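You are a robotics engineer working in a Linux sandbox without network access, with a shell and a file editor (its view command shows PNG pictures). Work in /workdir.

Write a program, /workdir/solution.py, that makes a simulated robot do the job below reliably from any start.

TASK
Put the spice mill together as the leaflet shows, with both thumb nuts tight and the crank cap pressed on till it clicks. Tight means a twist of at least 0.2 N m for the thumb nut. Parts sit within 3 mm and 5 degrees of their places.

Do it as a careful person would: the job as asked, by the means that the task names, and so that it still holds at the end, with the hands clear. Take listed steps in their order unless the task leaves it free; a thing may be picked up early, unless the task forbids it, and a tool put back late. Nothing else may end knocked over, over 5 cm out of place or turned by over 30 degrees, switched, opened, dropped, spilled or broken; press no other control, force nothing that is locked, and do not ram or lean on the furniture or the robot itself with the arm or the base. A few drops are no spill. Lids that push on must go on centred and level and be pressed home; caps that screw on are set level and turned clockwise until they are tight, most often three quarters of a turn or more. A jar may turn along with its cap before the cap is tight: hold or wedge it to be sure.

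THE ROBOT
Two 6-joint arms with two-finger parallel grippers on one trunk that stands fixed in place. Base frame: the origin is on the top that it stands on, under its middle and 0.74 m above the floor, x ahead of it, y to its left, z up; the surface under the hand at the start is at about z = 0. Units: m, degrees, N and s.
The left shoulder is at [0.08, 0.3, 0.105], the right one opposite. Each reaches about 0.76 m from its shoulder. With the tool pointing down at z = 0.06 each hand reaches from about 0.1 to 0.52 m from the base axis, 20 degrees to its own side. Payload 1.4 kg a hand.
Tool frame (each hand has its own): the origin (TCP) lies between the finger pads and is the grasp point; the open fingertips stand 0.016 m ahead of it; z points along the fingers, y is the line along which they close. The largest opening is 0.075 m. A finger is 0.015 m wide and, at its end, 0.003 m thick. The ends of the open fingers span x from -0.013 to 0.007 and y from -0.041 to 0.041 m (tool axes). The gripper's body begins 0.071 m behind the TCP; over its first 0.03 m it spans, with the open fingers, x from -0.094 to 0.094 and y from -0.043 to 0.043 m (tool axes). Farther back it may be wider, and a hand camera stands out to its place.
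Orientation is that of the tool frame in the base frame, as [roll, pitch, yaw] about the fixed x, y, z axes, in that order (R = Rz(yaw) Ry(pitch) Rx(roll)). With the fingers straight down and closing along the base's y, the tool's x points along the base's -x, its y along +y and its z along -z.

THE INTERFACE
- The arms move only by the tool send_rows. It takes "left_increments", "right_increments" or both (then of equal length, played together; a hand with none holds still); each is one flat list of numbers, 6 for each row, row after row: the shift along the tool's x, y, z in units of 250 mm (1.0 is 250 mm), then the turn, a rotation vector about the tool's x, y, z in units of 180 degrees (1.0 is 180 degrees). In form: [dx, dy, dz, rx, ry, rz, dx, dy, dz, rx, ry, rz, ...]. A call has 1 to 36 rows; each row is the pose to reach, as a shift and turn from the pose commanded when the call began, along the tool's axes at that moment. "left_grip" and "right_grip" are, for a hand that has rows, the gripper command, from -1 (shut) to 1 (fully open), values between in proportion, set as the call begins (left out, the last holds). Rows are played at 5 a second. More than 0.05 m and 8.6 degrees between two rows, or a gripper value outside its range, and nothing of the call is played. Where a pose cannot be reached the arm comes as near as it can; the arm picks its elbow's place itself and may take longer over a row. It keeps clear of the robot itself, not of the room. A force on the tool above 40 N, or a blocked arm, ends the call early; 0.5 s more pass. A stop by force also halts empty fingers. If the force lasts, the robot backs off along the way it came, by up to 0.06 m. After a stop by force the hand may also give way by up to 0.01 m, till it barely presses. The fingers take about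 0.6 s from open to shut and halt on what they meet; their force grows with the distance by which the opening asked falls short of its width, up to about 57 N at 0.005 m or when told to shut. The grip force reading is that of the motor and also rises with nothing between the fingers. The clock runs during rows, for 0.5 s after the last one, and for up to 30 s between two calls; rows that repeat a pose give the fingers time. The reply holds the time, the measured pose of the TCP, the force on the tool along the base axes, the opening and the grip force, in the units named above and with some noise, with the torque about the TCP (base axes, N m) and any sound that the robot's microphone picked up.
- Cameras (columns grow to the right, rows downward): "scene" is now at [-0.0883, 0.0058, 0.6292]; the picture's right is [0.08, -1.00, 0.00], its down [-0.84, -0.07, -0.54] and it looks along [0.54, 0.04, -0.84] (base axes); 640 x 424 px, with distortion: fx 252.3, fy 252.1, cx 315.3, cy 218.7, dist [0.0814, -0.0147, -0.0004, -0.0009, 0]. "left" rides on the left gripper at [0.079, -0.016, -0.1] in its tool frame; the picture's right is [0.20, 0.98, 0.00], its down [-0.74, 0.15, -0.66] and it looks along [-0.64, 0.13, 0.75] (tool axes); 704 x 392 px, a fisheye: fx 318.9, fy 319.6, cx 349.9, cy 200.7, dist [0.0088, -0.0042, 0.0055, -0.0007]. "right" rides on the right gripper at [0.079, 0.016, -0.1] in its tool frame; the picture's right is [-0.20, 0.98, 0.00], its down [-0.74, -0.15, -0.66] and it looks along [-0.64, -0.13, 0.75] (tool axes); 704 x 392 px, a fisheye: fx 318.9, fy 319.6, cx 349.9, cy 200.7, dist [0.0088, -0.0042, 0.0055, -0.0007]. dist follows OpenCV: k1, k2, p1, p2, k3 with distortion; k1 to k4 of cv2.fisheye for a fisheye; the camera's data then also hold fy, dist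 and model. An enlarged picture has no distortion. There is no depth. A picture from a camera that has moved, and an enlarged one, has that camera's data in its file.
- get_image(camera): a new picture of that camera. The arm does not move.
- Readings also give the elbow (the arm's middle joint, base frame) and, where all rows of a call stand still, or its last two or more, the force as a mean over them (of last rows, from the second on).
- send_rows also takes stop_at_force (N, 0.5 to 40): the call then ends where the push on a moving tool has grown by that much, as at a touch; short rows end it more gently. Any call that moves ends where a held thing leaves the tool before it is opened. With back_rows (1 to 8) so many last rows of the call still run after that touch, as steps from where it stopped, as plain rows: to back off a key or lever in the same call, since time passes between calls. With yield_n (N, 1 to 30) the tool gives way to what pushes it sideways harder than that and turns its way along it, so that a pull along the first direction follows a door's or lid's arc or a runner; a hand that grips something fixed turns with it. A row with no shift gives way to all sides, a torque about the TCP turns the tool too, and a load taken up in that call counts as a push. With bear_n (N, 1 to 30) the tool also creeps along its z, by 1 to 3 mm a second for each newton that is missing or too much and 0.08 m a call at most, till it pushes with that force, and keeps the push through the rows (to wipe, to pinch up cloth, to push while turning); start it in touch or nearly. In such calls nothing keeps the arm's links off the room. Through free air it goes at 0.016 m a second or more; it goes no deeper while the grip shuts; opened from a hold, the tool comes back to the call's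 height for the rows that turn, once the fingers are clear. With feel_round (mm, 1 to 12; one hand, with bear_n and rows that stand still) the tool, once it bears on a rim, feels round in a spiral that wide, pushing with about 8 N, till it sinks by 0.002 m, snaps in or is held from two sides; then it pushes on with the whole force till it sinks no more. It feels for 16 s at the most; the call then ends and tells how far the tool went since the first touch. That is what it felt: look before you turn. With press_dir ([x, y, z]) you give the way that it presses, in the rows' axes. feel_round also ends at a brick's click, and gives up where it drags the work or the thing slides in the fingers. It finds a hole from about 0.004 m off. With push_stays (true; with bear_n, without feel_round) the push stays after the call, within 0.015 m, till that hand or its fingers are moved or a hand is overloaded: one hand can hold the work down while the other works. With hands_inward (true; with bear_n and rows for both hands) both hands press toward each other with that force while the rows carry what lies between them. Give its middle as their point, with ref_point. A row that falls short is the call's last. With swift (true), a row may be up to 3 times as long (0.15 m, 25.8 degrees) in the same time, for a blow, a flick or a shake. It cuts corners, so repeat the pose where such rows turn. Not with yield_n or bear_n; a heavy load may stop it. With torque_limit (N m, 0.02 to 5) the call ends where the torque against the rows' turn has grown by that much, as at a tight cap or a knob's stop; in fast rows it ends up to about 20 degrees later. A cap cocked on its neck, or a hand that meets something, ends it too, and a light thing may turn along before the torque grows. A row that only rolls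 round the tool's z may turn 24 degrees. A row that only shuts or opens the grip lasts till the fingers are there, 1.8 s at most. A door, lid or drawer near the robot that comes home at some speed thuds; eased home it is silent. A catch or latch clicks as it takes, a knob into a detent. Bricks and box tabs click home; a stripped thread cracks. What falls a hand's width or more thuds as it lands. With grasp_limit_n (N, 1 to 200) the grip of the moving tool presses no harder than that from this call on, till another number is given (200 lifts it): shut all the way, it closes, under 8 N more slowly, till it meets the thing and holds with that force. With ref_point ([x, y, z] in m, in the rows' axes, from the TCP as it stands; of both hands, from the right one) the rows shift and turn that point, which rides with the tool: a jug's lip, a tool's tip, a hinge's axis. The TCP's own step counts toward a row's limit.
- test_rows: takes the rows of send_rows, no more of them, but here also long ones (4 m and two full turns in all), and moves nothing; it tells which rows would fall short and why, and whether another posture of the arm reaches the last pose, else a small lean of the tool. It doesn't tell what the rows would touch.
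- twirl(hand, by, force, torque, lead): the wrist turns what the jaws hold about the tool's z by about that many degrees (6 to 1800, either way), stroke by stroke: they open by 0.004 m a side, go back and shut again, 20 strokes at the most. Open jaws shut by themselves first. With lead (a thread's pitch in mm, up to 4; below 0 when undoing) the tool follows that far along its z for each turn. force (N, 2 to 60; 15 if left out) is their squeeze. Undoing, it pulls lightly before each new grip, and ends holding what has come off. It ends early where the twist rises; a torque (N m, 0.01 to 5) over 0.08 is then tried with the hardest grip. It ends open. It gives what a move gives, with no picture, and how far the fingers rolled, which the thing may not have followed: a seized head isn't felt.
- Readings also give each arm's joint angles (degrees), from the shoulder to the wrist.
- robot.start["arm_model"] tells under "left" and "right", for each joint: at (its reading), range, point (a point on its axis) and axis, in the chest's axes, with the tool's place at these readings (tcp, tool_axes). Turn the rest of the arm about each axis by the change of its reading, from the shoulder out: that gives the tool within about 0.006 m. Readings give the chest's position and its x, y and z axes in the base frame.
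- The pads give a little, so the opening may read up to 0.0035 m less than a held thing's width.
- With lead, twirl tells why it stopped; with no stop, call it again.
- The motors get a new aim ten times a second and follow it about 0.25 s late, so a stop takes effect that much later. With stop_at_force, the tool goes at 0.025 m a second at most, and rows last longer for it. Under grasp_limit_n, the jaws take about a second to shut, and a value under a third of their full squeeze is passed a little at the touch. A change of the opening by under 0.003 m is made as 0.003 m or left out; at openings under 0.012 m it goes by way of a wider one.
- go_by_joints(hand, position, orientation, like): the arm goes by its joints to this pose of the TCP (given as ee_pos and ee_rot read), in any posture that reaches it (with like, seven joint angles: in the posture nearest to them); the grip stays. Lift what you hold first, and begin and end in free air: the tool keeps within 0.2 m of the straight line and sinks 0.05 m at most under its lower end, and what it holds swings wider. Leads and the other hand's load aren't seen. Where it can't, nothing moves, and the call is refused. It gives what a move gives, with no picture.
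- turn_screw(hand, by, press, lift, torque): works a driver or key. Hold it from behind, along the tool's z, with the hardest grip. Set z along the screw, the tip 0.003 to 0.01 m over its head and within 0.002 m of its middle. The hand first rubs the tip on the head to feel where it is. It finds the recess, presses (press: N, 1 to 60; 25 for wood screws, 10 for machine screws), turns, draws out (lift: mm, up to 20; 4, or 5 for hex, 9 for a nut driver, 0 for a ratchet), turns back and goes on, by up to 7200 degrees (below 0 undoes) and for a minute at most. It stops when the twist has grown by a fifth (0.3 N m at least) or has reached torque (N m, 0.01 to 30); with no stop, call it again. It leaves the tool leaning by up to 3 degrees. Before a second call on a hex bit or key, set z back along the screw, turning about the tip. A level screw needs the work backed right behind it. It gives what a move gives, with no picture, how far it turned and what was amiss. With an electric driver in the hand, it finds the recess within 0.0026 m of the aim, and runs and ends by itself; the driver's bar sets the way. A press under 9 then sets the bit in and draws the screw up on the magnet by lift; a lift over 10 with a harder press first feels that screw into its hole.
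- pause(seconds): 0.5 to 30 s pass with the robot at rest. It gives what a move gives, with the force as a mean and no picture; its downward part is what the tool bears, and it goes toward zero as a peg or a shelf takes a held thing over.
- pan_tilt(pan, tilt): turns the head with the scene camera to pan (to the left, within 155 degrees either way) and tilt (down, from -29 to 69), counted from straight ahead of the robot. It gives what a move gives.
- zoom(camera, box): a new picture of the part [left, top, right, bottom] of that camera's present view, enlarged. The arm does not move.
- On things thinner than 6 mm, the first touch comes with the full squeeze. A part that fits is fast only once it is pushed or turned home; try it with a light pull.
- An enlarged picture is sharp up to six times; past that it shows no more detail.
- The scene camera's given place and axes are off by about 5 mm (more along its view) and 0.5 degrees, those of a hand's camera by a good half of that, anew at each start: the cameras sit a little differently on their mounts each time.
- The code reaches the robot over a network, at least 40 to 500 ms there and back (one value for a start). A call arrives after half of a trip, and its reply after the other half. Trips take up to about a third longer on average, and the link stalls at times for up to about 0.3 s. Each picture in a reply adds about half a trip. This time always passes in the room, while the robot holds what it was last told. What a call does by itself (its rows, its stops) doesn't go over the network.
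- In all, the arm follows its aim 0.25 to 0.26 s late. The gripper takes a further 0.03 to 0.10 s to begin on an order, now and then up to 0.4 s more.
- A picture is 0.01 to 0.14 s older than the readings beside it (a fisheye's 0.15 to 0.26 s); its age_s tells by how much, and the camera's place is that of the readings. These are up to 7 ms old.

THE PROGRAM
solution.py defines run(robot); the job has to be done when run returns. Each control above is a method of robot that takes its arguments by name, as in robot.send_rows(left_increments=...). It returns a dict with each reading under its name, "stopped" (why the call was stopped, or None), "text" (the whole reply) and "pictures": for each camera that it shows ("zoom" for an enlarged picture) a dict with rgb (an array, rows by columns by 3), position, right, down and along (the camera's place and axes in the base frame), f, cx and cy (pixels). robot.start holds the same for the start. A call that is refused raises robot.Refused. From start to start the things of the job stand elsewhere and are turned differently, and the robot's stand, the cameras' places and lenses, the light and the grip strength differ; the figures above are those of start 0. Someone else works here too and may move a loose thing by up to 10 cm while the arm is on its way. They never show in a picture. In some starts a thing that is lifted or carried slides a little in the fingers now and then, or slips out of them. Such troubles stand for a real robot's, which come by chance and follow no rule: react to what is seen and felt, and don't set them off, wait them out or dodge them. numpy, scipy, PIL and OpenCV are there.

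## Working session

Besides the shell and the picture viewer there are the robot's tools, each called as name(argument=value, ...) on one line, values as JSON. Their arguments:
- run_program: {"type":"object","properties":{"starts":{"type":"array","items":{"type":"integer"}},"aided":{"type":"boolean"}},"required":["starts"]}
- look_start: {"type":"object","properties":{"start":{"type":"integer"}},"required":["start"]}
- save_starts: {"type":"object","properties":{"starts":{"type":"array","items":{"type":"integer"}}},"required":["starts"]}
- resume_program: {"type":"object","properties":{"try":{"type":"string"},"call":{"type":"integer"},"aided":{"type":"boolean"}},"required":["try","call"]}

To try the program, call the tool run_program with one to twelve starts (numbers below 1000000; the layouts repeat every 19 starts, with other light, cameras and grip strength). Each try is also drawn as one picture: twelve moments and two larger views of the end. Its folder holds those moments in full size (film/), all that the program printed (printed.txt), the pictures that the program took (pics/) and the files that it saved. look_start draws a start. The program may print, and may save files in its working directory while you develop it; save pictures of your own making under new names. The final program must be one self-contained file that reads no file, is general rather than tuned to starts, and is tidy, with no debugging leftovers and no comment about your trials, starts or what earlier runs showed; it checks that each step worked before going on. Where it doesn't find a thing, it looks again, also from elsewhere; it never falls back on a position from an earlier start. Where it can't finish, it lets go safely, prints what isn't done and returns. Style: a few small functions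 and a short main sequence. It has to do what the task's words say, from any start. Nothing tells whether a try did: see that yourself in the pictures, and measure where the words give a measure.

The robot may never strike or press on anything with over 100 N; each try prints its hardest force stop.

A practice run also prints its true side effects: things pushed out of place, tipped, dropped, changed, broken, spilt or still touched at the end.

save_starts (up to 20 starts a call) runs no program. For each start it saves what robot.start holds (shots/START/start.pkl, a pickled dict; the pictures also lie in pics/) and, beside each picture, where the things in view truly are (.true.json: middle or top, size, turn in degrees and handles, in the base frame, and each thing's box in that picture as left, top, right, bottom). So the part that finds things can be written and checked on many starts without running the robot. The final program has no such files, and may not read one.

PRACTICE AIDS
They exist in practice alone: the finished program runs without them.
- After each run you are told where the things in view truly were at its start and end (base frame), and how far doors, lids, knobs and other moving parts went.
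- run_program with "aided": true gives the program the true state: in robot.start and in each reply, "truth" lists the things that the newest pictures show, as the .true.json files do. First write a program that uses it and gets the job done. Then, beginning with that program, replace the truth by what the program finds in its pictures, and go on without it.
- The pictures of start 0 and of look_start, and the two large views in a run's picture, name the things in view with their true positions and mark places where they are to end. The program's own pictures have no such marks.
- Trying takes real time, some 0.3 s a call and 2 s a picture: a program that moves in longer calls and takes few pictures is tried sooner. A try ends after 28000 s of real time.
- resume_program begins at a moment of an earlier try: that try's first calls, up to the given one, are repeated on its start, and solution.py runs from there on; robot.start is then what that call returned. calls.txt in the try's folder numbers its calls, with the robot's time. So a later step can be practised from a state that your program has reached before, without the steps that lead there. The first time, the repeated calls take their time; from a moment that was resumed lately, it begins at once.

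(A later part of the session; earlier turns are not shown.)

```bash
cd /workdir && sed -n 1010,1480p solution.py
```

```text
        shapes = [(t.shape, t.T) for t in self.things(thing, self.leaflet, *but)]
        shapes += [(arm.part.shape, arm.T @ arm.hold) for arm in self.arms if arm.part not in (None, thing)]
        reach = thing.shape.radius + 0.01
        return [(shape, T) for shape, T in shapes if norm(line - apply(T, shape.middle), axis=1).min() < shape.radius + reach]

    def lose(self, thing):
        """Forgets a thing's pose, but for its place as a lead for the search."""
        thing.lost_at, thing.T = apply(thing.T, thing.shape.middle) * (1, 1, 0), None

    def go(self, arm, T, **options):
        """Moves an arm round the things to a tool pose."""
        self.rest(*[other for other in self.arms if other is not arm or not arm.sure])
        arm.offset, arm.resting = arm.usual_offset, False
        arm.travel(route(arm, self.room(arm), inverse(arm.side, T)), **options)

    def rest(self, *arms):
        for arm in arms:
            if not arm.resting:
                arm.offset = arm.usual_offset
                arm.travel(route(arm, self.room(arm), REST))
            if not arm.sure:
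                arm.jump(REST)
            arm.resting = True

    def scene(self, at=None, radius=0.0):
        """A picture from the scene camera; enlarged round a place, if one is given."""
        if at is None:
            picture = self.robot.get_image(camera="scene")["pictures"]["scene"]
            self.overview = View(picture, self.scene_fix @ camera_pose(picture))
            return self.overview
        picture = self.robot.zoom(camera="scene", box=self.overview.box_round(at, radius))["pictures"]["zoom"]
        return View(picture, self.scene_fix @ camera_pose(picture))

    def find_mill(self):
        poses = [pose((0.32, y, 0), z=turn) for y in (-0.2, 0, 0.2) for turn in range(-66, 67, 6)]
        for pan in (0, -25, 25):
            self.robot.pan_tilt(pan=pan, tilt=58)
            T, share = best_stand(self.scene(), MILL, poses, 120)
            if share > 0.55:
                self.mill.T = self.scene(apply(T, MILL.middle), 0.14).locate(MILL, T, (5, 5, 0, 0, 0, 2))[0]
                self.earlier = self.overview.rgb
                return
        raise Trouble("the mill is not to be seen")

    def scan(self, look):
        """Finds the missing things among the patches that stand out in a camera's view; gives the places of the others."""
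        wide, unknown = None, []
        passed = (abs(apply(inv(self.mill.T), TABLE)[..., :2] + (0.045, 0)) > (0.405, 0.57)).any(-1)
        self.look_in_block(look)
        for _ in range(16):
            missing = {t.shape: t for t in (self.block, *self.parts[::-1]) if t.T is None}
            if not missing:
                break
            wide = wide or look()
            known = [(t.shape, t.T) for t in self.things()] + [(ROBOT, np.eye(4))]
            cells = open_table(wide, known)
            warm, dark = tints(wide, cells, SPINDLE in missing and self.spindle.lost_at is not None) if cells.any() else (cells, cells)
            patch = largest_patch((warm | dark) & ~passed)
            if patch is None:
                break
            close = look(TABLE[patch].mean(0), 0.04 + 1.5 * CELL * patch.sum() ** 0.5)
            thing, T = recognise(close, missing.values(), patch, known, cells, warm, dark)
            if thing is None:
                passed |= patch
                unknown.append(TABLE[patch].mean(0))
                continue
            thing.T = T
            if thing is self.block:
                self.look_in_block(look)
        return unknown

    def look_in_block(self, look):
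        """Looks for the spindle, if that is missing, where it stands at first."""
        if self.spindle.T is None and self.block.T is not None:
            self.spindle.T = T = moved(self.block.T, z=8)
            view = look(apply(T, SPINDLE.middle), 0.07)
            share = view.locate(SPINDLE, T, (1.5, 1.5, 1, 1, 1, 1), others=self.blinds(self.spindle, view))[1]
            lead = T[:3, 3] if self.spindle.lost_at is None else self.spindle.lost_at
            self.spindle.T, self.spindle.lost_at = (T, None) if share > 0.5 else (None, lead)

    def find_leaflet(self):
        poses = [self.mill.T @ pose((0.17, y, 0), z=turn) for y in (-0.3, -0.1, 0.1, 0.3) for turn in range(-21, 22, 3)]
        T, share = best_stand(self.scene(), LEAFLET, poses, 130, [(MILL, self.mill.T)], (10, 10, 3, 0.5, 0.5, 3))
        self.leaflet.T = T if share > 0.42 else None

    def on_mill(self, thing):
        return (thing in self.parts and thing.T is not None and thing.shape.heights(thing.T).min() > thing.seat[2, 3] / 2 - MM
                and abs(apply(inv(self.mill.T) @ thing.T, thing.shape.middle)[:2]).max() < 0.1)

    def survey(self):
        """Looks over the table with the scene camera, and finds anew all that is no longer where it was."""
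        self.rest(*self.arms)
        view = self.scene()
        for thing in self.things(self.mill, self.leaflet, self.spindle):
            if thing.fitted or self.on_mill(thing):
                continue
            others = self.blinds(thing, view)
            shown = len(view.edges(thing.shape, thing.T, others)[0]) / (1 + len(view.edges(thing.shape, thing.T)[0]))
            share = view.fit(thing.shape, thing.T, thing.T, (4, 4, 0, 0, 0, 2), level(thing.T), others, slack=5)[1]
            if shown > 0.5 and share < 0.55:
                self.lose(thing)
        if self.block.T is None and self.spindle in self.things() and lean(self.spindle.T) < 20 and not self.on_mill(self.spindle):
            self.spindle.T = None
        if self.spindle.T is None or self.block.T is None:
            self.block.T = self.block.lost_at = None
        return self.scan(self.scene)

    def hidden(self, points, eye):
        """How many of the points the things hide from the eye."""
        return np.any([t.shape.hides(apply(inv(t.T), points), apply(inv(t.T), eye)) for t in self.things()], axis=0).sum()

    def peer(self, point, axis=(0, 0, 1)):
        """Brings a hand over a place on the table, for a steep and free view that leans along an axis; gives that arm."""
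        def cost(arm, T):
            ray = apply(T, arm.lens.eye) - point
            steep, along = min(unit(ray)[2], 0.9), min(abs(unit(ray) @ axis), 0.42)
            return self.hidden(point + lathe((25, 15), (10, 15), sides=12), point + ray) + 30 * norm(ray) - 14 * steep - 10 * along
        options = [(arm, T) for arm in self.arms for T in vantages(arm, self.room(arm), point, (-15, 0, 15, 30))]
        arm, T = min(options, key=lambda option: cost(*option), default=(None, None))
        if arm:
            self.go(arm, T, opening=75)
        return arm

    def inspect(self, part, stands):
        """Looks from close by at how a part lies, of the ways given; forgets its pose if it is not there."""
        middle = apply(part.T, part.shape.middle)
        arm = self.peer(middle, part.T[:3, 2])
        if arm:
            view = arm.look(middle, part.shape.radius + 22 * MM)
            others = self.blinds(part, view)
            T, share = propped(view, part.shape, best_rest(view, part, stands, middle, 22, others), others)
            gap = part.shape.heights(T).min() / MM
            part.T = moved(T, z=-gap * (gap < 20)) if share > 0.56 else None
        if part.T is not None:
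            part.lost_at = None

    def inspect_finds(self):
        for part in self.parts:
            if part.T is not None and part.lost_at is not None:
                self.inspect(part, rests(part, True))

    def changed(self, shape, T):
        """The place, if any, on the table behind the largest patch of a shape that looks other than before."""
        view = self.overview
        change = abs(np.log(over_table(view, view.rgb) + 20.0) - np.log(over_table(view, self.earlier) + 20.0)).max(2)
        patch = None if T is None else largest_patch((change > 0.25) & cover(shape, T, view.eye))
        return [] if patch is None else [TABLE[patch].mean(0)]

    def search_nooks(self, part, leads):
        """Looks for a lost part that lies on the mill, is caught over its seat, or leans on the mill or the leaflet."""
        shape, topped = part.shape, self.hopper.fitted
        if part is self.spindle:
            part.T = self.mill.T @ part.seat
            self.inspect(part, TOPPLED)
        spots = self.changed(TOWER, self.mill.T) + [apply(self.mill.T, (0, 0, 0.14))] * topped
        lying = [[moved(T, z=z) for T in rests(part, True)] for z in (73.2, 121.3)[:1 + topped]]
        caught = [moved(shape.grounded(R), z=part.seat[2, 3] / MM + part.entry[2] / 4) for R in (np.eye(4), pose(x=40), pose(y=40))]
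        hung = [pose((0, 0, 0.085), x=55) @ pose(z=turn) @ pose(-shape.middle) for turn in range(0, 180, 30)]
        nooks = [*itertools.product(spots, (*lying, caught)), *[(spot, hung) for spot in leads[:1] + spots if part is self.hopper],
                 *[(spot, rests(part, True)) for spot in self.changed(LEAFLET, self.leaflet.T)]]
        for spot, stands in nooks:
            if part.T is None:
                place = on_ray(spot, self.overview.eye, apply(stands[0], shape.middle)[2])
                part.T = pose(place * (1, 1, 0)) @ stands[0]
                self.inspect(part, stands)

    def troubled(self):
        """Whether the present step has had a mishap."""
        return any(arm.mishaps for arm in self.arms)

    def missing(self):
        return [part for part in self.parts if part.T is None]

    def update(self):
        """Brings all poses up to date. The hands look for parts that the scene camera misses, and at those that may have fallen."""
        leads = self.survey()[:3]
        self.inspect_finds()
        for part in self.missing():
            if part.lost_at is not None:
                self.search_nooks(part, leads)
                leads = leads if part.T is not None else [part.lost_at, *leads]
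        around = [(0.13, 0), (0.12, 0.16), (0.12, -0.16), (-0.16, 0), (0, 0.3), (0, -0.3), (-0.1, 0.42), (-0.1, -0.42)]
        for point in (*leads, *[apply(self.mill.T, (x, y, 0)) for x, y in around]):
            arm = self.missing() and self.peer(point)
            if arm:
                self.scan(arm.look)
                self.inspect_finds()
        if not (self.missing() or self.troubled()):
            self.earlier = self.overview.rgb

    def sight(self, arm, doubt=(2, 2, 2, 0.6, 0.6, 0.6)):
        """Finds where the hand truly is from its view of the mill, with the hopper on it once that is fast."""
        rough, before, arm.offset = doubt[0] > 5, arm.offset, arm.usual_offset
        shape, but = (TOWER, (self.hopper, self.spindle)) if self.nuts[1].fitted else (MILL, ())
        view = arm.look() if rough else arm.look(apply(self.mill.T, (0, 0, 0.075)), 0.11)
        T, share = view.locate(shape, self.mill.T, doubt, arm.T, self.blinds(self.mill, view, *but), *((100, 6) if rough else ()))
        if share > 0.55:
            arm.learn(T, self.mill.T)
        else:
            arm.offset = before
        return share > 0.55

    def sample_views(self, arm):
        """Looks at the mill from postures far apart; gives their joint readings and the mill's pose in the tool frame."""
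        poses, samples, tried = vantages(arm, self.room(arm), apply(self.mill.T, (0, 0, 0.06))), [], []
        while poses and len(samples) < 4 and len(tried) < 8:
            others = tried or [np.array([0, 0, 200, 0, 90, 0])]
            poses.sort(key=lambda T: min(norm((inverse(arm.side, T) - q) * (1, 2, 2, 1, 1, 0.5)) for q in others))
            self.go(arm, poses.pop(), opening=75)
            tried.append(arm.q)
            if self.sight(arm, (14, 14, 8, 4, 4, 4)):
                arm.usual_offset = arm.offset
                if self.sight(arm):
                    samples.append((arm.q - arm.offset, inv(arm.T) @ self.mill.T))
        if len(samples) < 2:
            raise Trouble(f"the {arm.name} hand does not see the mill")
        return samples

    def calibrate(self):
        """Finds the errors of the joint readings, and by how much the scene camera misplaces things."""
        def misfit(x):
            mill = moved(self.mill.T, *x[12:14]) @ pose(z=x[14])
            errors = [apart(mill, forward(arm.side, q + offset) @ seen, (0, 0, 0.06)) / (1, 1, 1, 0.4, 0.4, 0.4)
                      for arm, offset, views in zip(self.arms, (x[:6], x[6:12]), samples) for q, seen in views]
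            return np.r_[np.ravel(errors), x / np.r_[(1, 0.6, 0.6, 3, 3, 3) * 2, 12, 12, 1]]
        samples = [self.sample_views(arm) for arm in self.arms]
        x = least_squares(misfit, np.zeros(15), loss="soft_l1", f_scale=2).x
        self.arms[0].usual_offset, self.arms[1].usual_offset = x[:6], x[6:12]
        self.scene_fix = moved(self.mill.T, *x[12:14]) @ pose(z=x[14]) @ inv(self.mill.T)
        for thing in self.things():
            thing.T = self.scene_fix @ thing.T

    def spot(self, arm, part, doubt, leaning=False):
        """Finds a part anew from the hand, near where it is thought to be; if asked, also leaning on something."""
        view = arm.look(apply(part.T, part.shape.middle), part.shape.radius + 2 * doubt[0] * MM)
        others = self.blinds(part, view)
        found = view.locate(part.shape, part.T, doubt, others=others)
        if leaning and found[1] < 0.5:
            found = propped(view, part.shape, found, others)
        T, share = view.twisted(part.shape, found, others) if part.turns < 6 else found
        if share > 0.5:
            part.T = T
        return share > 0.5


# ---------------------------------------------------------------- handling parts

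DOWN = np.array([0, 0, -1.0])
PECKS = [(0, 0), (1.1, 0), (-1.1, 0), (0, 0.9), (0, -0.9), (2.2, 0), (-2.2, 0), (0, 0), (3.3, 0), (-3.3, 0)]   # mm aside


def measure_hold(bench, arm):
    """Measures how the part sits in the fingers; tells whether that was plain to see."""
    part, grasp = arm.part, arm.T @ pose((0, 0, 0.01))
    part.T = arm.T @ arm.hold
    if not arm.holds():
        raise Trouble(f"the {part.name} is not in the fingers")
    view = arm.look(apply(part.T, part.shape.middle), part.shape.radius + 8 * MM)
    others = bench.blinds(part, view)
    found = view.locate(part.shape, part.T, (1.5, 0.5, 1.5, 0.7, 1.5, 0.7), grasp, others)
    found = view.askew(part.shape, found, part.T, (5, 0.7, 5, 3, 12, 8), grasp, others)
    T, share = view.twisted(part.shape, found, others) if part.turns < 6 else found
    if share > 0.45:
        arm.hold = inv(arm.T) @ T
    return share > 0.45


def check_hold(bench, arm):
    """Refuses a part that has turned in the fingers; the spindle, which is hard to put down, only if it has turned far."""
    before, most = arm.hold, 30 if arm.part is bench.spindle else 10
    if not measure_hold(bench, arm) or norm(apart(before, arm.hold, (0, 0, 0))[3:]) > most:
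        raise Trouble(f"the {arm.part.name} sits askew in the fingers")


def way_out(bench, arm):
    """The shift (mm) that frees the held part from the table, or from the mill if it is there."""
    part = arm.part
    part.T = arm.T @ arm.hold
    off = (inv(bench.mill.T) @ part.T - part.seat)[:3, 3] / MM
    if part is bench.drawer and -55 < off[0] < 60 and abs(off[1]) < 15 and part.T[2, 3] < 0.02:
        return bench.mill.T[:3, :3] @ (-58 - off[0], 0, 0)
    return 0, 0, max(0, part.entry[2] + 6 - off[2]) if bench.on_mill(part) else 25


def reach_round(bench, part, plan):
    """Brings the open fingers round a part, by eye."""
    arm = plan.arm

    def over(height):
        return standoff(part.shape, part.T, plan.tool, height)
    bench.go(arm, over(30), opening=plan.width + 20)
    if not bench.spot(arm, part, (10, 10, 5, 1, 1, 4), leaning=not part.shape.small):
        bench.lose(part)
        raise Trouble(f"the {part.name} is not where it was")
    arm.glide(over(5))
    bench.spot(arm, part, (2, 2, 2, 0.7, 0.7, 1))
    arm.settle(over(5), (0, 0, 0.01), (2, 2, 3, 2, 2, 2), tries=3)
    arm.glide(part.T @ plan.tool, step=4)
    arm.settle(part.T @ plan.tool, (0, 0, 0.01), (5, 5, 5, 4, 4, 4), tries=2)
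    if norm(apart(arm.T, part.T @ plan.tool, (0, 0, 0))[:3]) > 8:
        raise Trouble(f"the fingers do not get round the {part.name}")


def take(bench, part, plan):
    """Grips a part, lifts it clear and checks how it sits in the fingers."""
    arm = plan.arm
    reach_round(bench, part, plan)
    arm.settle(part.T @ plan.tool, (0, 0, 0.01), (1, 1, 1, 1.2, 1.2, 1.5))
    arm.grip(0, grasp_limit_n=200)
    arm.part, arm.hold, arm.width = part, inv(arm.T) @ part.T, plan.width
    arm.hold[1, 3] -= (arm.hold @ plan.tool @ PADS)[1, 3]
    arm.glide(moved(arm.T, *way_out(bench, arm)), step=5)
    check_hold(bench, arm)


def let_go(arm):
    """Takes the strain off, opens the fingers if they are shut on something, and backs away."""
    if arm.asked < max(1, arm.opening - 1.5):
        arm.relax()
        arm.grip(arm.opening + 15)
    arm.glide(arm.T @ pose((0, 0, -35 * MM)))


def release(arm):
    part, arm.part = arm.part, None
    part.T = arm.T @ arm.hold
    let_go(arm)


def set_down(bench, arm, T):
    bench.go(arm, moved(T, z=25) @ inv(arm.hold))
    measure_hold(bench, arm)
    arm.glide(moved(T, z=-4) @ inv(arm.hold), step=4)
    part = arm.part
    release(arm)
    if lean(T) > 1:
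        bench.lose(part)
    else:
        part.T = pose((*part.T[:2, 3], T[2, 3]), z=heading(part.T))


def free_places(bench, part):
    """Places on the table, between the arms, with room for the part in any turn."""
    others = Room([piece for thing in bench.things(part) for piece in solid(thing)] + [(np.eye(4), c) for c in ROBOT.pieces]
                  + ([] if bench.drawer.fitted or part is bench.drawer else [(bench.mill.T, DRAWER_LANE)]))
    disc = lathe(*[(r, 5) for r in np.linspace(0, part.shape.radius / MM - 2, 5)], sides=24)
    places = [(others.gap(pose((x, y, 0)), disc), (x, y, 0)) for x in np.arange(0.13, 0.46, 0.03) for y in np.arange(-0.39, 0.4, 0.03)
              if (abs(apply(inv(bench.mill.T), (x, y, 0))[:2] + (0.03, 0)) < (0.27, 0.48)).all()]
    chosen = []
    for gap, place in sorted(places, key=lambda p: 60 * abs(p[1][1]) - min(p[0], 40)):
        if gap > 10 and len(chosen) < 12 and all(norm(np.subtract(place, other)) > 0.065 for other in chosen):
            chosen.append(place)
    return chosen


def spread(places, shape, R, turns=1):
    """Poses in which a shape in the attitude R stands at these places, turned every way."""
    return [pose(place, z=turn) @ shape.grounded(R) for place in places for turn in range(0, 360 // turns, 30)]


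def put_back(bench, arm):
    """Puts the held part down where that is easiest, upright if it can be."""
    part = arm.part
    arm.glide(moved(arm.T, *way_out(bench, arm)), step=5)
    room, places = bench.room(arm), free_places(bench, part)
    poses = [T for R in rests(part, True) for T in spread(places, part.shape, R)]
    if part is bench.spindle and bench.block.T is not None:
        poses += part.alike(moved(bench.block.T, z=8))
    set_down(bench, arm, max(poses, key=lambda T: ease(arm, room, [T @ inv(arm.hold)], min(75, arm.width + 14)) - 10 * (lean(T) > 1)))


def free_hands(bench):
    """After a mishap: puts back a part that is still held, forgets the place of one that is lost, and lets go of all else."""
    for arm in bench.arms:
        part = arm.part
        if arm.holds():
            put_back(bench, arm)
        elif part:
            part.T, arm.part = arm.T @ arm.hold, None
            bench.lose(part)
            let_go(arm)
        elif not (arm.sure or arm.resting):
            let_go(arm)


def fitting_tables(bench, part):
    """The ease tables at the part's seat, for each arm and grip."""
    ignored = [p for p in bench.parts if part is bench.drawer and in_lane(bench, p)]
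    seat, entry = bench.mill.T @ part.seat, bench.mill.T[:3, :3] @ part.entry
    tables = {(arm, grip): ease_table(arm, bench.room(arm, part, *ignored), grip, part, seat, entry)
              for arm in bench.arms for grip in part.grips if grip.fits}
    return {key: grey_opening(table, (1, part.swing // 15 + 1), mode="wrap") for key, table in tables.items()}


def in_lane(bench, part):
    return part.T is not None and Room([(bench.mill.T, DRAWER_LANE)]).gap(part.T, part.shape.cloud) < 0


def plan_fit(bench, part, T, rooms, fitting):
    """The best plan for taking the part from T straight to its seat."""
    return max(pair_up(part, arm, grip, ease_table(arm, rooms[arm], grip, part, T), table, bench.mill.T @ part.seat)
               for (arm, grip), table in fitting.items())


def best_reach(bench, part, grip, T, entry=None):
    """The arm and the hand's turn with which a grip on a part at T is easiest."""
    tables = [ease_table(arm, bench.room(arm, part), grip, part, T, entry) for arm in bench.arms]
    k, i, j = np.unravel_index(np.argmax(tables), np.shape(tables))
    return Plan(np.max(tables), bench.arms[k], grip.width, grip.tool(ALL_ROUND[j], TILTS[i]), T)


def plan_relay(bench, part, rooms, fitting):
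    """The best plan for moving the part to a place on the table from which it can be fitted."""
    takings = {(arm, grip): ease_table(arm, room, grip, part, part.T) for arm, room in rooms.items() for grip in part.grips}
    best = Plan(-np.inf)
    for T in spread(free_places(bench, part), part.shape, np.eye(4), part.turns):
        onward = plan_fit(bench, part, T, rooms, fitting).ease
        for (arm, grip), taking in takings.items():
            if min(onward, taking.max()) + 0.7 > best.ease:
                plan = pair_up(part, arm, grip, taking, ease_table(arm, rooms[arm], grip, part, T), T)
                best = max(best, dataclasses.replace(plan, ease=both(plan.ease, onward)))
    return best


def lies(part):
    """How nearly (a cosine) a part lies in each way in which it can, for each of its poses that come to the same."""
    return [(-T[2, :3] @ unit(np.array(fall.down)), fall, T) for fall in part.falls for T in part.alike(part.T)]


@functools.cache
def gets_round(shape, fall, way, tilt):
    """Whether the fingers can shut on a fallen part without meeting the rest of it."""
    pieces = [corners for more in (4, 20) for corners in fingers(min(75, fall.width + more)).pieces]
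    points = apply(fall.tool(way, tilt), np.vstack([skin(corners, 4) for corners in pieces]))
    return all((points @ planes[:, :3].T + planes[:, 3]).max(1).min() > -MM / 2 for planes in shape.bodies)


def plan_turn(bench, part, fall):
    """The best plan for turning a fallen part nearer to upright, or else for moving it to where that can be done.

    The spindle, which does not stand on the table, is turned straight to its seat."""
    best = max(lie[0] for lie in lies(part))
    starts = [T for match, other, T in lies(part) if other is fall and match > best - 0.01]
    rooms, places = {arm: bench.room(arm, part) for arm in bench.arms}, free_places(bench, part)

    @functools.cache
    def ending(arm, way, tilt):
        tool = fall.tool(way, tilt)
        if part is bench.spindle:
            ends = [(fitting_ease(arm, rooms[arm], T, tool, fall.width, part.entry), T) for T in part.alike(bench.mill.T @ part.seat)]
        else:
            short = np.clip(fall.angle - tilt - 36, 0, fall.play)
            ends = [(taking_ease(arm, rooms[arm], part.shape, T, tool, fall.width) - 0.1 * short, T)
                    for T in spread(places, part.shape, fall.turned(fall.angle - short))]
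        return max(ends, key=lambda end: end[0])

    def takings(poses, tilts):
        for arm, way, tilt in itertools.product(bench.arms, (1, -1), tilts):
            score, k = max((taking_ease(arm, rooms[arm], part.shape, T, fall.tool(way, tilt), fall.width), k) for k, T in enumerate(poses))
            if score > -8 and gets_round(part.shape, fall, way, tilt):
                yield score, (arm, way, tilt), poses[k]

    def turning(poses):
        plans = [Plan(both(score, ending(*hand)[0]), hand[0], fall.width, fall.tool(*hand[1:]), ending(*hand)[1], T)
                 for score, hand, T in takings(poses, range(int(fall.angle) - 66, 55, 6))]
        return max(plans, default=Plan(-np.inf))
    plan = turning(starts)
    if plan.ease < 0:
        moves = list(takings(starts, range(-40, 41, 20)))
        for T in spread(places, part.shape, fall.turned(0)):
            for score, (arm, way, tilt), start in moves:
```

```bash
cd /workdir && sed -n 1480,1890p solution.py
```

```text
            for score, (arm, way, tilt), start in moves:
                score = min(score, taking_ease(arm, rooms[arm], part.shape, T, fall.tool(way, tilt), fall.width))
                if score - 2 > plan.ease:
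                    plan = max(plan, Plan(min(score, turning([T]).ease) - 2, arm, fall.width, fall.tool(way, tilt), T, start))
    return plan


def plan_move(bench, part, aside):
    """The best plan for the part's next move, and whether that leads to its seat."""
    match, nearest, _ = max(lies(part), key=lambda lie: lie[0])
    if match > part.T[2, 2]:
        plan = max(plan_turn(bench, part, fall) for fall in part.falls if fall.down == nearest.down)
        part.T = part.T if plan.start is None else plan.start
        return plan, part is bench.spindle and plan.ease > -8 and lean(plan.T) < 20
    rooms, fitting = {arm: bench.room(arm, part) for arm in bench.arms}, fitting_tables(bench, part)
    direct = Plan(-np.inf) if aside else plan_fit(bench, part, part.T, rooms, fitting)
    relay = Plan(-np.inf) if direct.ease > 0 or part is bench.spindle else plan_relay(bench, part, rooms, fitting)
    return (direct, True) if direct.ease + 2 > relay.ease else (relay, False)


def fetch(bench, part, aside=False):
    """Takes the part with a hand that can fit it, after moving or turning it on the table if need be; or just moves it aside."""
    for _ in range(8):
        if part.T is None:
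            raise Trouble(f"the {part.name} is not to be found")
        plan, to_seat = plan_move(bench, part, aside)
        if plan.ease < -8:
            break
        take(bench, part, plan)
        if not to_seat:
            set_down(bench, plan.arm, plan.T)
        if part.lost_at is not None:
            bench.update()
        if to_seat or aside:
            return plan.arm, plan.T
    raise Trouble(f"no hand can take the {part.name}")


def align(bench, arm, T, within=(0.4, 0.4, 1, 0.8, 0.8, 1), point=(0, 0, 0), rounds=4):
    """Brings a point of the held part to its place in a pose near the mill, by eye."""
    check_hold(bench, arm)
    for _ in range(rounds):
        bench.sight(arm)
        at = apply(arm.hold, point)
        error = apart(arm.T, T @ inv(arm.hold), at)
        if (abs(error) < np.multiply(within, 1.3)).all():
            break
        if abs(error).max() > 4:
            arm.glide(T @ inv(arm.hold), step=4)
        arm.settle(T @ inv(arm.hold), at, within)


def advance(arm, T, way, stride=6):
    """Moves the held part along a way to a pose, in short strides; tells how far (mm) from there it is held up."""
    def left():
        return (T - arm.T @ arm.hold)[:3, 3] @ way / MM
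    stalls = 0
    while left() > 1.2 and stalls < 3:
        before, step = left(), min(left(), stride)
        arm.glide(moved(T, *(way * (step - before))) @ inv(arm.hold), step=3)
        if before - left() < 0.5 * step and left() > 1.2:
            arm.press(way * (4 + 2 * stalls), arm.hold[:3, 3], shake=0.5)
            T = pose((arm.T @ arm.hold - T)[:3, 3] + way * left() * MM) @ T
            stalls += 1 if before - left() > 1.5 else 2
    return left()


def height(arm, seat):
    return (arm.T @ arm.hold - seat)[2, 3] / MM


def lower(bench, arm, seat, touch, goal, within=(0.5, 0.5, 1, 0.8, 0.8, 3), point=(0, 0, 0)):
    """Lowers the held part past the height (mm over its seat) where it can catch, trying a little aside if it does."""
    at = apply(arm.hold, point)
    if arm.part.turns == 24:
        seat = pose(seat[:3, 3], z=heading(arm.T @ arm.hold))
    for peck in PECKS:
        target = moved(seat, *(pose(z=heading(arm.T))[:2, :2] @ peck))
        slant = jacobian(arm.side, inverse(arm.side, moved(target, z=touch) @ inv(arm.hold)), at)[:3, 1]
        align(bench, arm, moved(target, *(3 * slant / slant[2] + (0, 0, touch))), within, point)
        arm.dip(height(arm, seat) - touch + 4, at)
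        if height(arm, seat) > touch - 2.5:
            arm.press(DOWN * 3, at, shake=0.5)
        if height(arm, seat) < touch - 2.5 and advance(arm, moved(target, z=goal), DOWN) < 4:
            return
        if height(arm, seat) < touch - 5:
            arm.glide(moved(target, z=touch) @ inv(arm.hold), step=3)
        arm.dip(height(arm, seat) - touch - 3, at)
    raise Trouble(f"the {arm.part.name} does not go in")


def seated(bench, arm, part, seat, play=1.5):
    """Tells by eye whether a part sits on its seat, in which it may have so many degrees of play."""
    part.T = seat
    bench.sight(arm)
    seen = bench.spot(arm, part, (1, 1, 3, play, play, play) if part.entry[2] else (3, 1, 1, 1, 1, 1))
    error, out = apart(seat, part.T, (0, 0, 0)), unit(bench.mill.T[:3, :3] @ part.entry)
    shifted = abs(error[:3] @ out) > 2.3 + play / 5 or norm(error[:3]) > 5
    return seen and not (shifted or norm(error[3:5]) > 2.5 + play or abs(error[5]) > 4 * play)


def confirm(bench, arm, part, seat, play=1.5):
    if not seated(bench, arm, part, seat, play):
        raise Trouble(f"the {part.name} is not on its seat")


# ---------------------------------------------------------------- the steps of the leaflet

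TURNING = Grip(26, 7)


def fit_drawer(bench, drawer):
    if not bench.on_mill(drawer):
        slide_in(bench, drawer)
    push_home(bench, drawer, bench.mill.T @ drawer.seat @ pose((0.0483, 0, 0)))


def slide_in(bench, drawer):
    """Puts the drawer far enough into its slot to stay there."""
    for part in bench.parts[1:]:
        if in_lane(bench, part) and part is not bench.spindle:
            fetch(bench, part, aside=True)
    arm, seat = fetch(bench, drawer)
    mouth, back, inward = seat @ pose((-0.042, 0, 0)), (0.093, 0, 0), seat[:3, 0]
    before = mouth @ pose((-0.014, 0, 0)) @ inv(arm.hold)
    bench.go(arm, next(moved(before, z=z) for z in (80, 55, 30, 10) if z == 10 or ease(arm, bench.room(arm), [moved(before, z=z)], 65) > 0))
    bench.sight(arm)
    arm.glide(moved(before, z=10))
    for side, up in ((0, 0), (0, -1), (1.4, 0), (-1.4, 0), (0, 1.5), (2.8, 0), (-2.8, 0)):
        aim = mouth @ pose((0, side * MM, up * MM))
        align(bench, arm, aim @ pose((-0.0042, 0, 0.008), y=1.5), (1.5, 0.5, 1.5, 1, 1, 1), back)
        align(bench, arm, aim @ pose((-0.0042, 0, 0.002), y=1.5), (1.5, 0.5, 2, 1, 1, 1), back, rounds=1)
        entered = advance(arm, aim @ pose((0.015, 0, 0.002), y=1.5), inward, 7) < 4
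        if entered and advance(arm, aim @ pose((0.042, 0, 0.001)), inward, 14) < 8:
            return release(arm)
        arm.glide(mouth @ pose((-0.008, 0, 0.003)) @ inv(arm.hold), step=4)
    raise Trouble("the drawer does not go in")


def push_home(bench, drawer, home):
    """Pushes the drawer home by its knob with the shut fingers."""
    tips, knob = Grip(0, 13), home @ pose((-0.025, 0, 0))
    plan = best_reach(bench, drawer, tips, knob, knob[:3, 0] * -60)
    arm = plan.arm
    bench.go(arm, knob @ pose((-0.062, 0, 0.012)) @ plan.tool, opening=0)
    bench.sight(arm)
    for x in (-60, -40, -20, 0):
        arm.glide(knob @ pose((x * MM, 0, 0)) @ plan.tool, step=4)
    arm.press(9 * knob[:3, 0], (0, 0, 0.01), shake=0.3)
    arm.relax()
    arm.glide(arm.T @ pose((0, 0, -0.025)), step=4)
    arm.glide(knob @ pose((-0.03, 0, 0.025)) @ plan.tool, step=4)
    arm.grip(40)
    confirm(bench, arm, drawer, home)


def fit_ring(bench, ring):
    arm, seat = fetch(bench, ring)
    bench.go(arm, moved(seat, z=28) @ inv(arm.hold))
    lower(bench, arm, seat, 13, -1, within=(0.5, 0.5, 1, 0.8, 0.8, 1))
    release(arm)
    confirm(bench, arm, ring, seat)


def fit_spindle(bench, spindle):
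    arm, seat = fetch(bench, spindle)
    room = bench.room(arm)
    seat = max(spindle.alike(seat), key=lambda T: min(2, fitting_ease(arm, room, T, inv(arm.hold), arm.width, spindle.entry)))
    bench.go(arm, moved(seat, z=48) @ inv(arm.hold))
    align(bench, arm, moved(seat, z=37), (1, 1, 2, 1, 1, 3), rounds=2)
    advance(arm, moved(seat, z=12), DOWN, 9)
    lower(bench, arm, seat, 8.4, -1)
    release(arm)
    confirm(bench, arm, spindle, seat)


def right_spindle(bench):
    """Checks that the spindle still stands, with the hopper off the mill, and fits it anew if it does not."""
    spindle, seat = bench.spindle, bench.mill.T @ bench.spindle.seat
    if bench.on_mill(bench.hopper):
        fetch(bench, bench.hopper, aside=True)
    if spindle.fitted:
        spindle.fitted = seated(bench, bench.peer(apply(seat, SPINDLE.middle), (1, 0, 0)), spindle, seat)
        if not spindle.fitted:
            bench.lose(spindle)
    if not spindle.fitted:
        install(bench, spindle, fit_spindle)


def fit_hopper(bench, hopper):
    """Lowers the hopper over the spindle and then over both studs."""
    if bench.troubled():
        right_spindle(bench)
    arm, seat = fetch(bench, hopper)
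    bench.go(arm, moved(seat, z=104) @ inv(arm.hold))
    lower(bench, arm, seat, 41, 24, within=(0.8, 0.8, 2, 0.7, 0.7, 1), point=(0, 0, 0.04))
    lower(bench, arm, seat, 20.5, -1, within=(0.5, 0.5, 1.5, 0.7, 0.7, 0.5))
    release(arm)
    confirm(bench, arm, hopper, seat)


def fit_nut(bench, nut):
    if norm((bench.mill.T @ nut.seat - nut.T)[:2, 3]) > 5 * MM or lean(nut.T) > 10:
        arm, seat = fetch(bench, nut)
        bench.go(arm, moved(seat, z=35) @ inv(arm.hold))
        lower(bench, arm, seat, 16.9, 8)
        release(arm)
    confirm(bench, screw_down(bench, nut), nut, bench.mill.T @ nut.seat)


def widest_swing(bench, nut):
    """The arm, tilt, middle heading and half stroke with which a nut on its stud is best turned."""
    options = []
    for arm in bench.arms:
        table = ease_table(arm, bench.room(arm, nut), TURNING, nut, bench.mill.T @ nut.seat, (0, 0, 10))
        for half in range(15, 91, 15):
            least = grey_erosion(table, (1, half * 2 // 15 + 1), mode="wrap")
            i, j = np.unravel_index(least.argmax(), least.shape)
            options.append((1.5 * min(least[i, j], 5) + 0.1 * half - 99 * (least[i, j] < 0), arm, TILTS[i], ALL_ROUND[j], half))
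    return max(options, key=lambda option: option[0])[1:]


def arc(first, last, step):
    """Tool poses, step degrees apart, on the clockwise turn about an upright axis that leads from one pose to another."""
    move = last @ inv(first)
    pivot, turn = pose((*np.linalg.solve(np.eye(2) - move[:2, :2], move[:2, 3]), 0)), heading(move) % 360 - 360
    return [pivot @ pose((0, 0, move[2, 3] * s), z=turn * s) @ inv(pivot) @ first for s in np.linspace(0, 1, int(-turn / step) + 2)]


def ribs(bench, arm, nut):
    """The phase (complex) of the ribs on the side of a nut that faces the camera, at several heights."""
    view = arm.look(apply(nut.T, NUT.middle), 0.02)
    nut.T, share = view.locate(NUT, nut.T, (2, 2, 3, 0, 0, 0), others=bench.blinds(nut, view), guesses=1)
    if share < 0.5 or abs(arm.opening - 25) > 2.5:
        raise Trouble("the thumb nut is not in the fingers")
    a = np.arctan2(*(view.eye - nut.T[:3, 3])[1::-1]) + np.linspace(-1, 1, 150)
    rings = MM * np.array([np.c_[r * np.cos(a), r * np.sin(a), z + 0 * a] for r, z in RIB_RINGS])
    colours = cv2.remap(view.rgb, view.pixels(nut.T[:3, 3] + rings).astype(np.float32), None, cv2.INTER_LINEAR)
    return np.gradient(np.log(colours.sum(2) + 20.0), axis=1) * np.hanning(len(a)) @ np.exp(1j * RIBS * a)


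def is_tight(bench, arm, nut):
    """Whether the nut stands still while the hand, with its hardest grip, twists it twice by half a rib."""
    before = ribs(bench, arm, nut)
    for _ in range(2):
        axis = pose(nut.T[:3, 3])
        arm.follow([axis @ pose(z=-share * 180 / RIBS) @ inv(axis) @ arm.T for share in (0.5, 1)])
        after = ribs(bench, arm, nut)
        if abs(np.angle(after @ before.conj(), deg=True)) / RIBS > 2:
            return False
        before = after
    return True


def screw_down(bench, nut):
    """Runs a nut down its stud, stroke by stroke, until it is tight; gives the arm that did it."""
    arm, tilt, middle, half = widest_swing(bench, nut)
    seat = bench.mill.T @ nut.seat
    first, last = (seat @ TURNING.tool(middle + turn, tilt) @ pose((-MM, 0, 0)) for turn in (half, -half))
    nut.T = moved(seat, z=4)
    bench.go(arm, moved(last, z=30), opening=42)
    bench.sight(arm)
    if not bench.spot(arm, nut, (1, 1, 4, 3, 3, 1)):
        bench.lose(nut)
        raise Trouble("the thumb nut is not on its stud")
    arm.glide(last, step=4)
    bench.sight(arm)
    readings = inverse(arm.side, last) - arm.offset
    arm.follow([moved(T, z=4) for T in arc(first, last, 7)[::-1]])
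    bench.sight(arm)
    path = arc(first, moved(forward(arm.side, readings + arm.offset), z=-0.5), 20 - 0.3 * tilt)
    for _ in range(1800 // half):
        arm.settle(path[0], (0, 0, 0.01), (1.8, 1.8, 1.8, 2, 2, 6), tries=3)
        arm.grip(0, grasp_limit_n=200)
        if is_tight(bench, arm, nut):
            let_go(arm)
            return arm
        arm.follow(path[1:], swift=True)
        arm.relax()
        arm.grip(40)
        arm.follow(path[::-1], swift=True)
    raise Trouble("the thumb nut does not get tight")


def find_tip(bench, arm):
    """Measures where the top of the spindle stands; gives how its hexagon is turned."""
    spindle = bench.spindle
    spindle.T = bench.mill.T @ spindle.seat
    bench.sight(arm)
    view = arm.look(apply(spindle.T, TIP.middle), 0.015)
    others = bench.blinds(spindle, view)
    centred = view.locate(TIP, spindle.T, (1.2, 1.2, 0.3, 0, 0, 20), others=others)[0]
    poses = [pose(centred[:3, 3], z=heading(spindle.T) + turn) for turn in range(-30, 30, 6)]
    fits = [view.fit(TIP, T, T, (1, 1, 0.3, 0, 0, 4), T, others, 0.3) for T in poses]
    T, share = max(fits, key=lambda found: found[1])
    if share < 0.4:
        raise Trouble("the top of the spindle is not to be seen")
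    spindle.T = T
    return (heading(inv(bench.mill.T) @ T) + 30) % 60 - 30


def fit_crank(bench, crank):
    """Sets the crank on the spindle's hexagon as that is turned, and swings it round to its place."""
    arm, seat = fetch(bench, crank)
    bench.go(arm, moved(seat, z=48) @ inv(arm.hold))
    turn = find_tip(bench, arm)
    turn = max((turn, turn - np.copysign(60, turn)),
               key=lambda a: min(4, joint_room(arm, moved(seat, z=28) @ pose(z=a) @ inv(arm.hold))) - 0.02 * abs(a))
    seat = moved(seat, *(bench.spindle.T - seat)[:2, 3] / MM)
    arm.glide(moved(seat, z=28) @ pose(z=turn) @ inv(arm.hold), step=6)
    lower(bench, arm, seat @ pose(z=turn), 19.7, -1, within=(0.5, 0.5, 1, 0.8, 0.8, 1.5))
    here = pose((arm.T @ arm.hold)[:3, 3], z=heading(seat))
    arm.follow([here @ pose(z=a) @ inv(arm.hold) for a in np.linspace(turn, -np.clip(turn, -7, 7), 10)])
    arm.settle(here @ inv(arm.hold), arm.hold[:3, 3], (1.5, 1.5, 2, 1.5, 1.5, 0.7))
    release(arm)
    confirm(bench, arm, crank, seat, play=6)


def fit_cap(bench, cap):
    """Sets the cap on the spindle and presses harder and harder till it clicks."""
    arm, seat = fetch(bench, cap)
    bench.go(arm, moved(seat, z=35) @ inv(arm.hold))
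    find_tip(bench, arm)
    seat = moved(seat, *(bench.spindle.T - seat)[:2, 3] / MM)
    arm.sounds = ""
    lower(bench, arm, seat, 8.6, 5)
    for force in range(8, 25, 3):
        if "snap" in arm.sounds or norm(apart(seat, arm.T @ arm.hold, (0, 0, 0))[:2]) > 6 or height(arm, seat) < -6:
            break
        arm.press(DOWN * force, arm.hold[:3, 3])
    if "snap" not in arm.sounds:
        raise Trouble("the cap does not click")
    release(arm)


def point_crank(bench):
    """Turns the crank, by its knob between the fingers, till it points as the leaflet shows."""
    crank, seat, knob = bench.crank, bench.mill.T @ bench.crank.seat, Grip(21, 18, 70, (0, 15, 30, 150, 165, 180, 195, 210, 330, 345))
    plan = best_reach(bench, crank, knob, seat)
    arm, tool = plan.arm, plan.tool
    bench.go(arm, standoff(CRANK, seat, tool, 25), opening=60)
    for _ in range(4):
        bench.sight(arm)
        crank.T = pose(seat[:3, 3], z=heading(crank.T))
        if not bench.spot(arm, crank, (0.7, 0.7, 0.7, 1, 1, 6)):
            raise Trouble("the crank is not to be seen")
        if abs(heading(inv(seat) @ crank.T)) < 2:
            return
        arm.glide(seat @ tool, step=4)
        bench.sight(arm)
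        arm.settle(seat @ tool, (0, 0, 0.01), (0.7, 0.7, 1.5, 1.5, 1.5, 3))
        arm.grip(18, grasp_limit_n=8)
        arm.grip(60)
        arm.glide(standoff(CRANK, seat, tool, 10))
    raise Trouble("the crank does not point as the leaflet shows")


# ---------------------------------------------------------------- the job

TRIES = 9


def get_ready(bench):
    for arm in bench.arms:
        arm.wake()
    bench.find_mill()
    bench.find_leaflet()
    bench.survey()
    bench.calibrate()


def install(bench, part, fit):
    """Looks at what stands where by now, and fits the next part."""
    bench.update()
    fit(bench, part)
    part.fitted = True


def withdraw(bench):
    bench.rest(*bench.arms)


def persist(bench, action, *things):
    """Does an action, and after a mishap begins it anew; tells whether it worked in the end."""
    for arm in bench.arms:
        arm.mishaps.clear()
    for _ in range(TRIES):
        try:
            free_hands(bench)
            action(bench, *things)
            return True
        except Exception as trouble:
            print(f"Mishap: {trouble}.")
            for arm in bench.arms:
                arm.mishaps.append(arm.q)
                arm.sure = False
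    return False


def run(robot):
    bench = Bench(robot)
    fits = (fit_drawer, fit_ring, fit_spindle, fit_hopper, fit_nut, fit_nut, fit_crank, fit_cap)
    steps = [("find the mill", get_ready), *[(f"fit the {part.name}", install, part, fit) for part, fit in zip(bench.parts, fits)],
             ("point the crank", point_crank)]
    while steps and persist(bench, *steps[0][1:]):
        steps.pop(0)
    persist(bench, withdraw)
    print("Not done: " + ", ".join(step[0] for step in steps) + "." if steps else "The mill is put together.")
```

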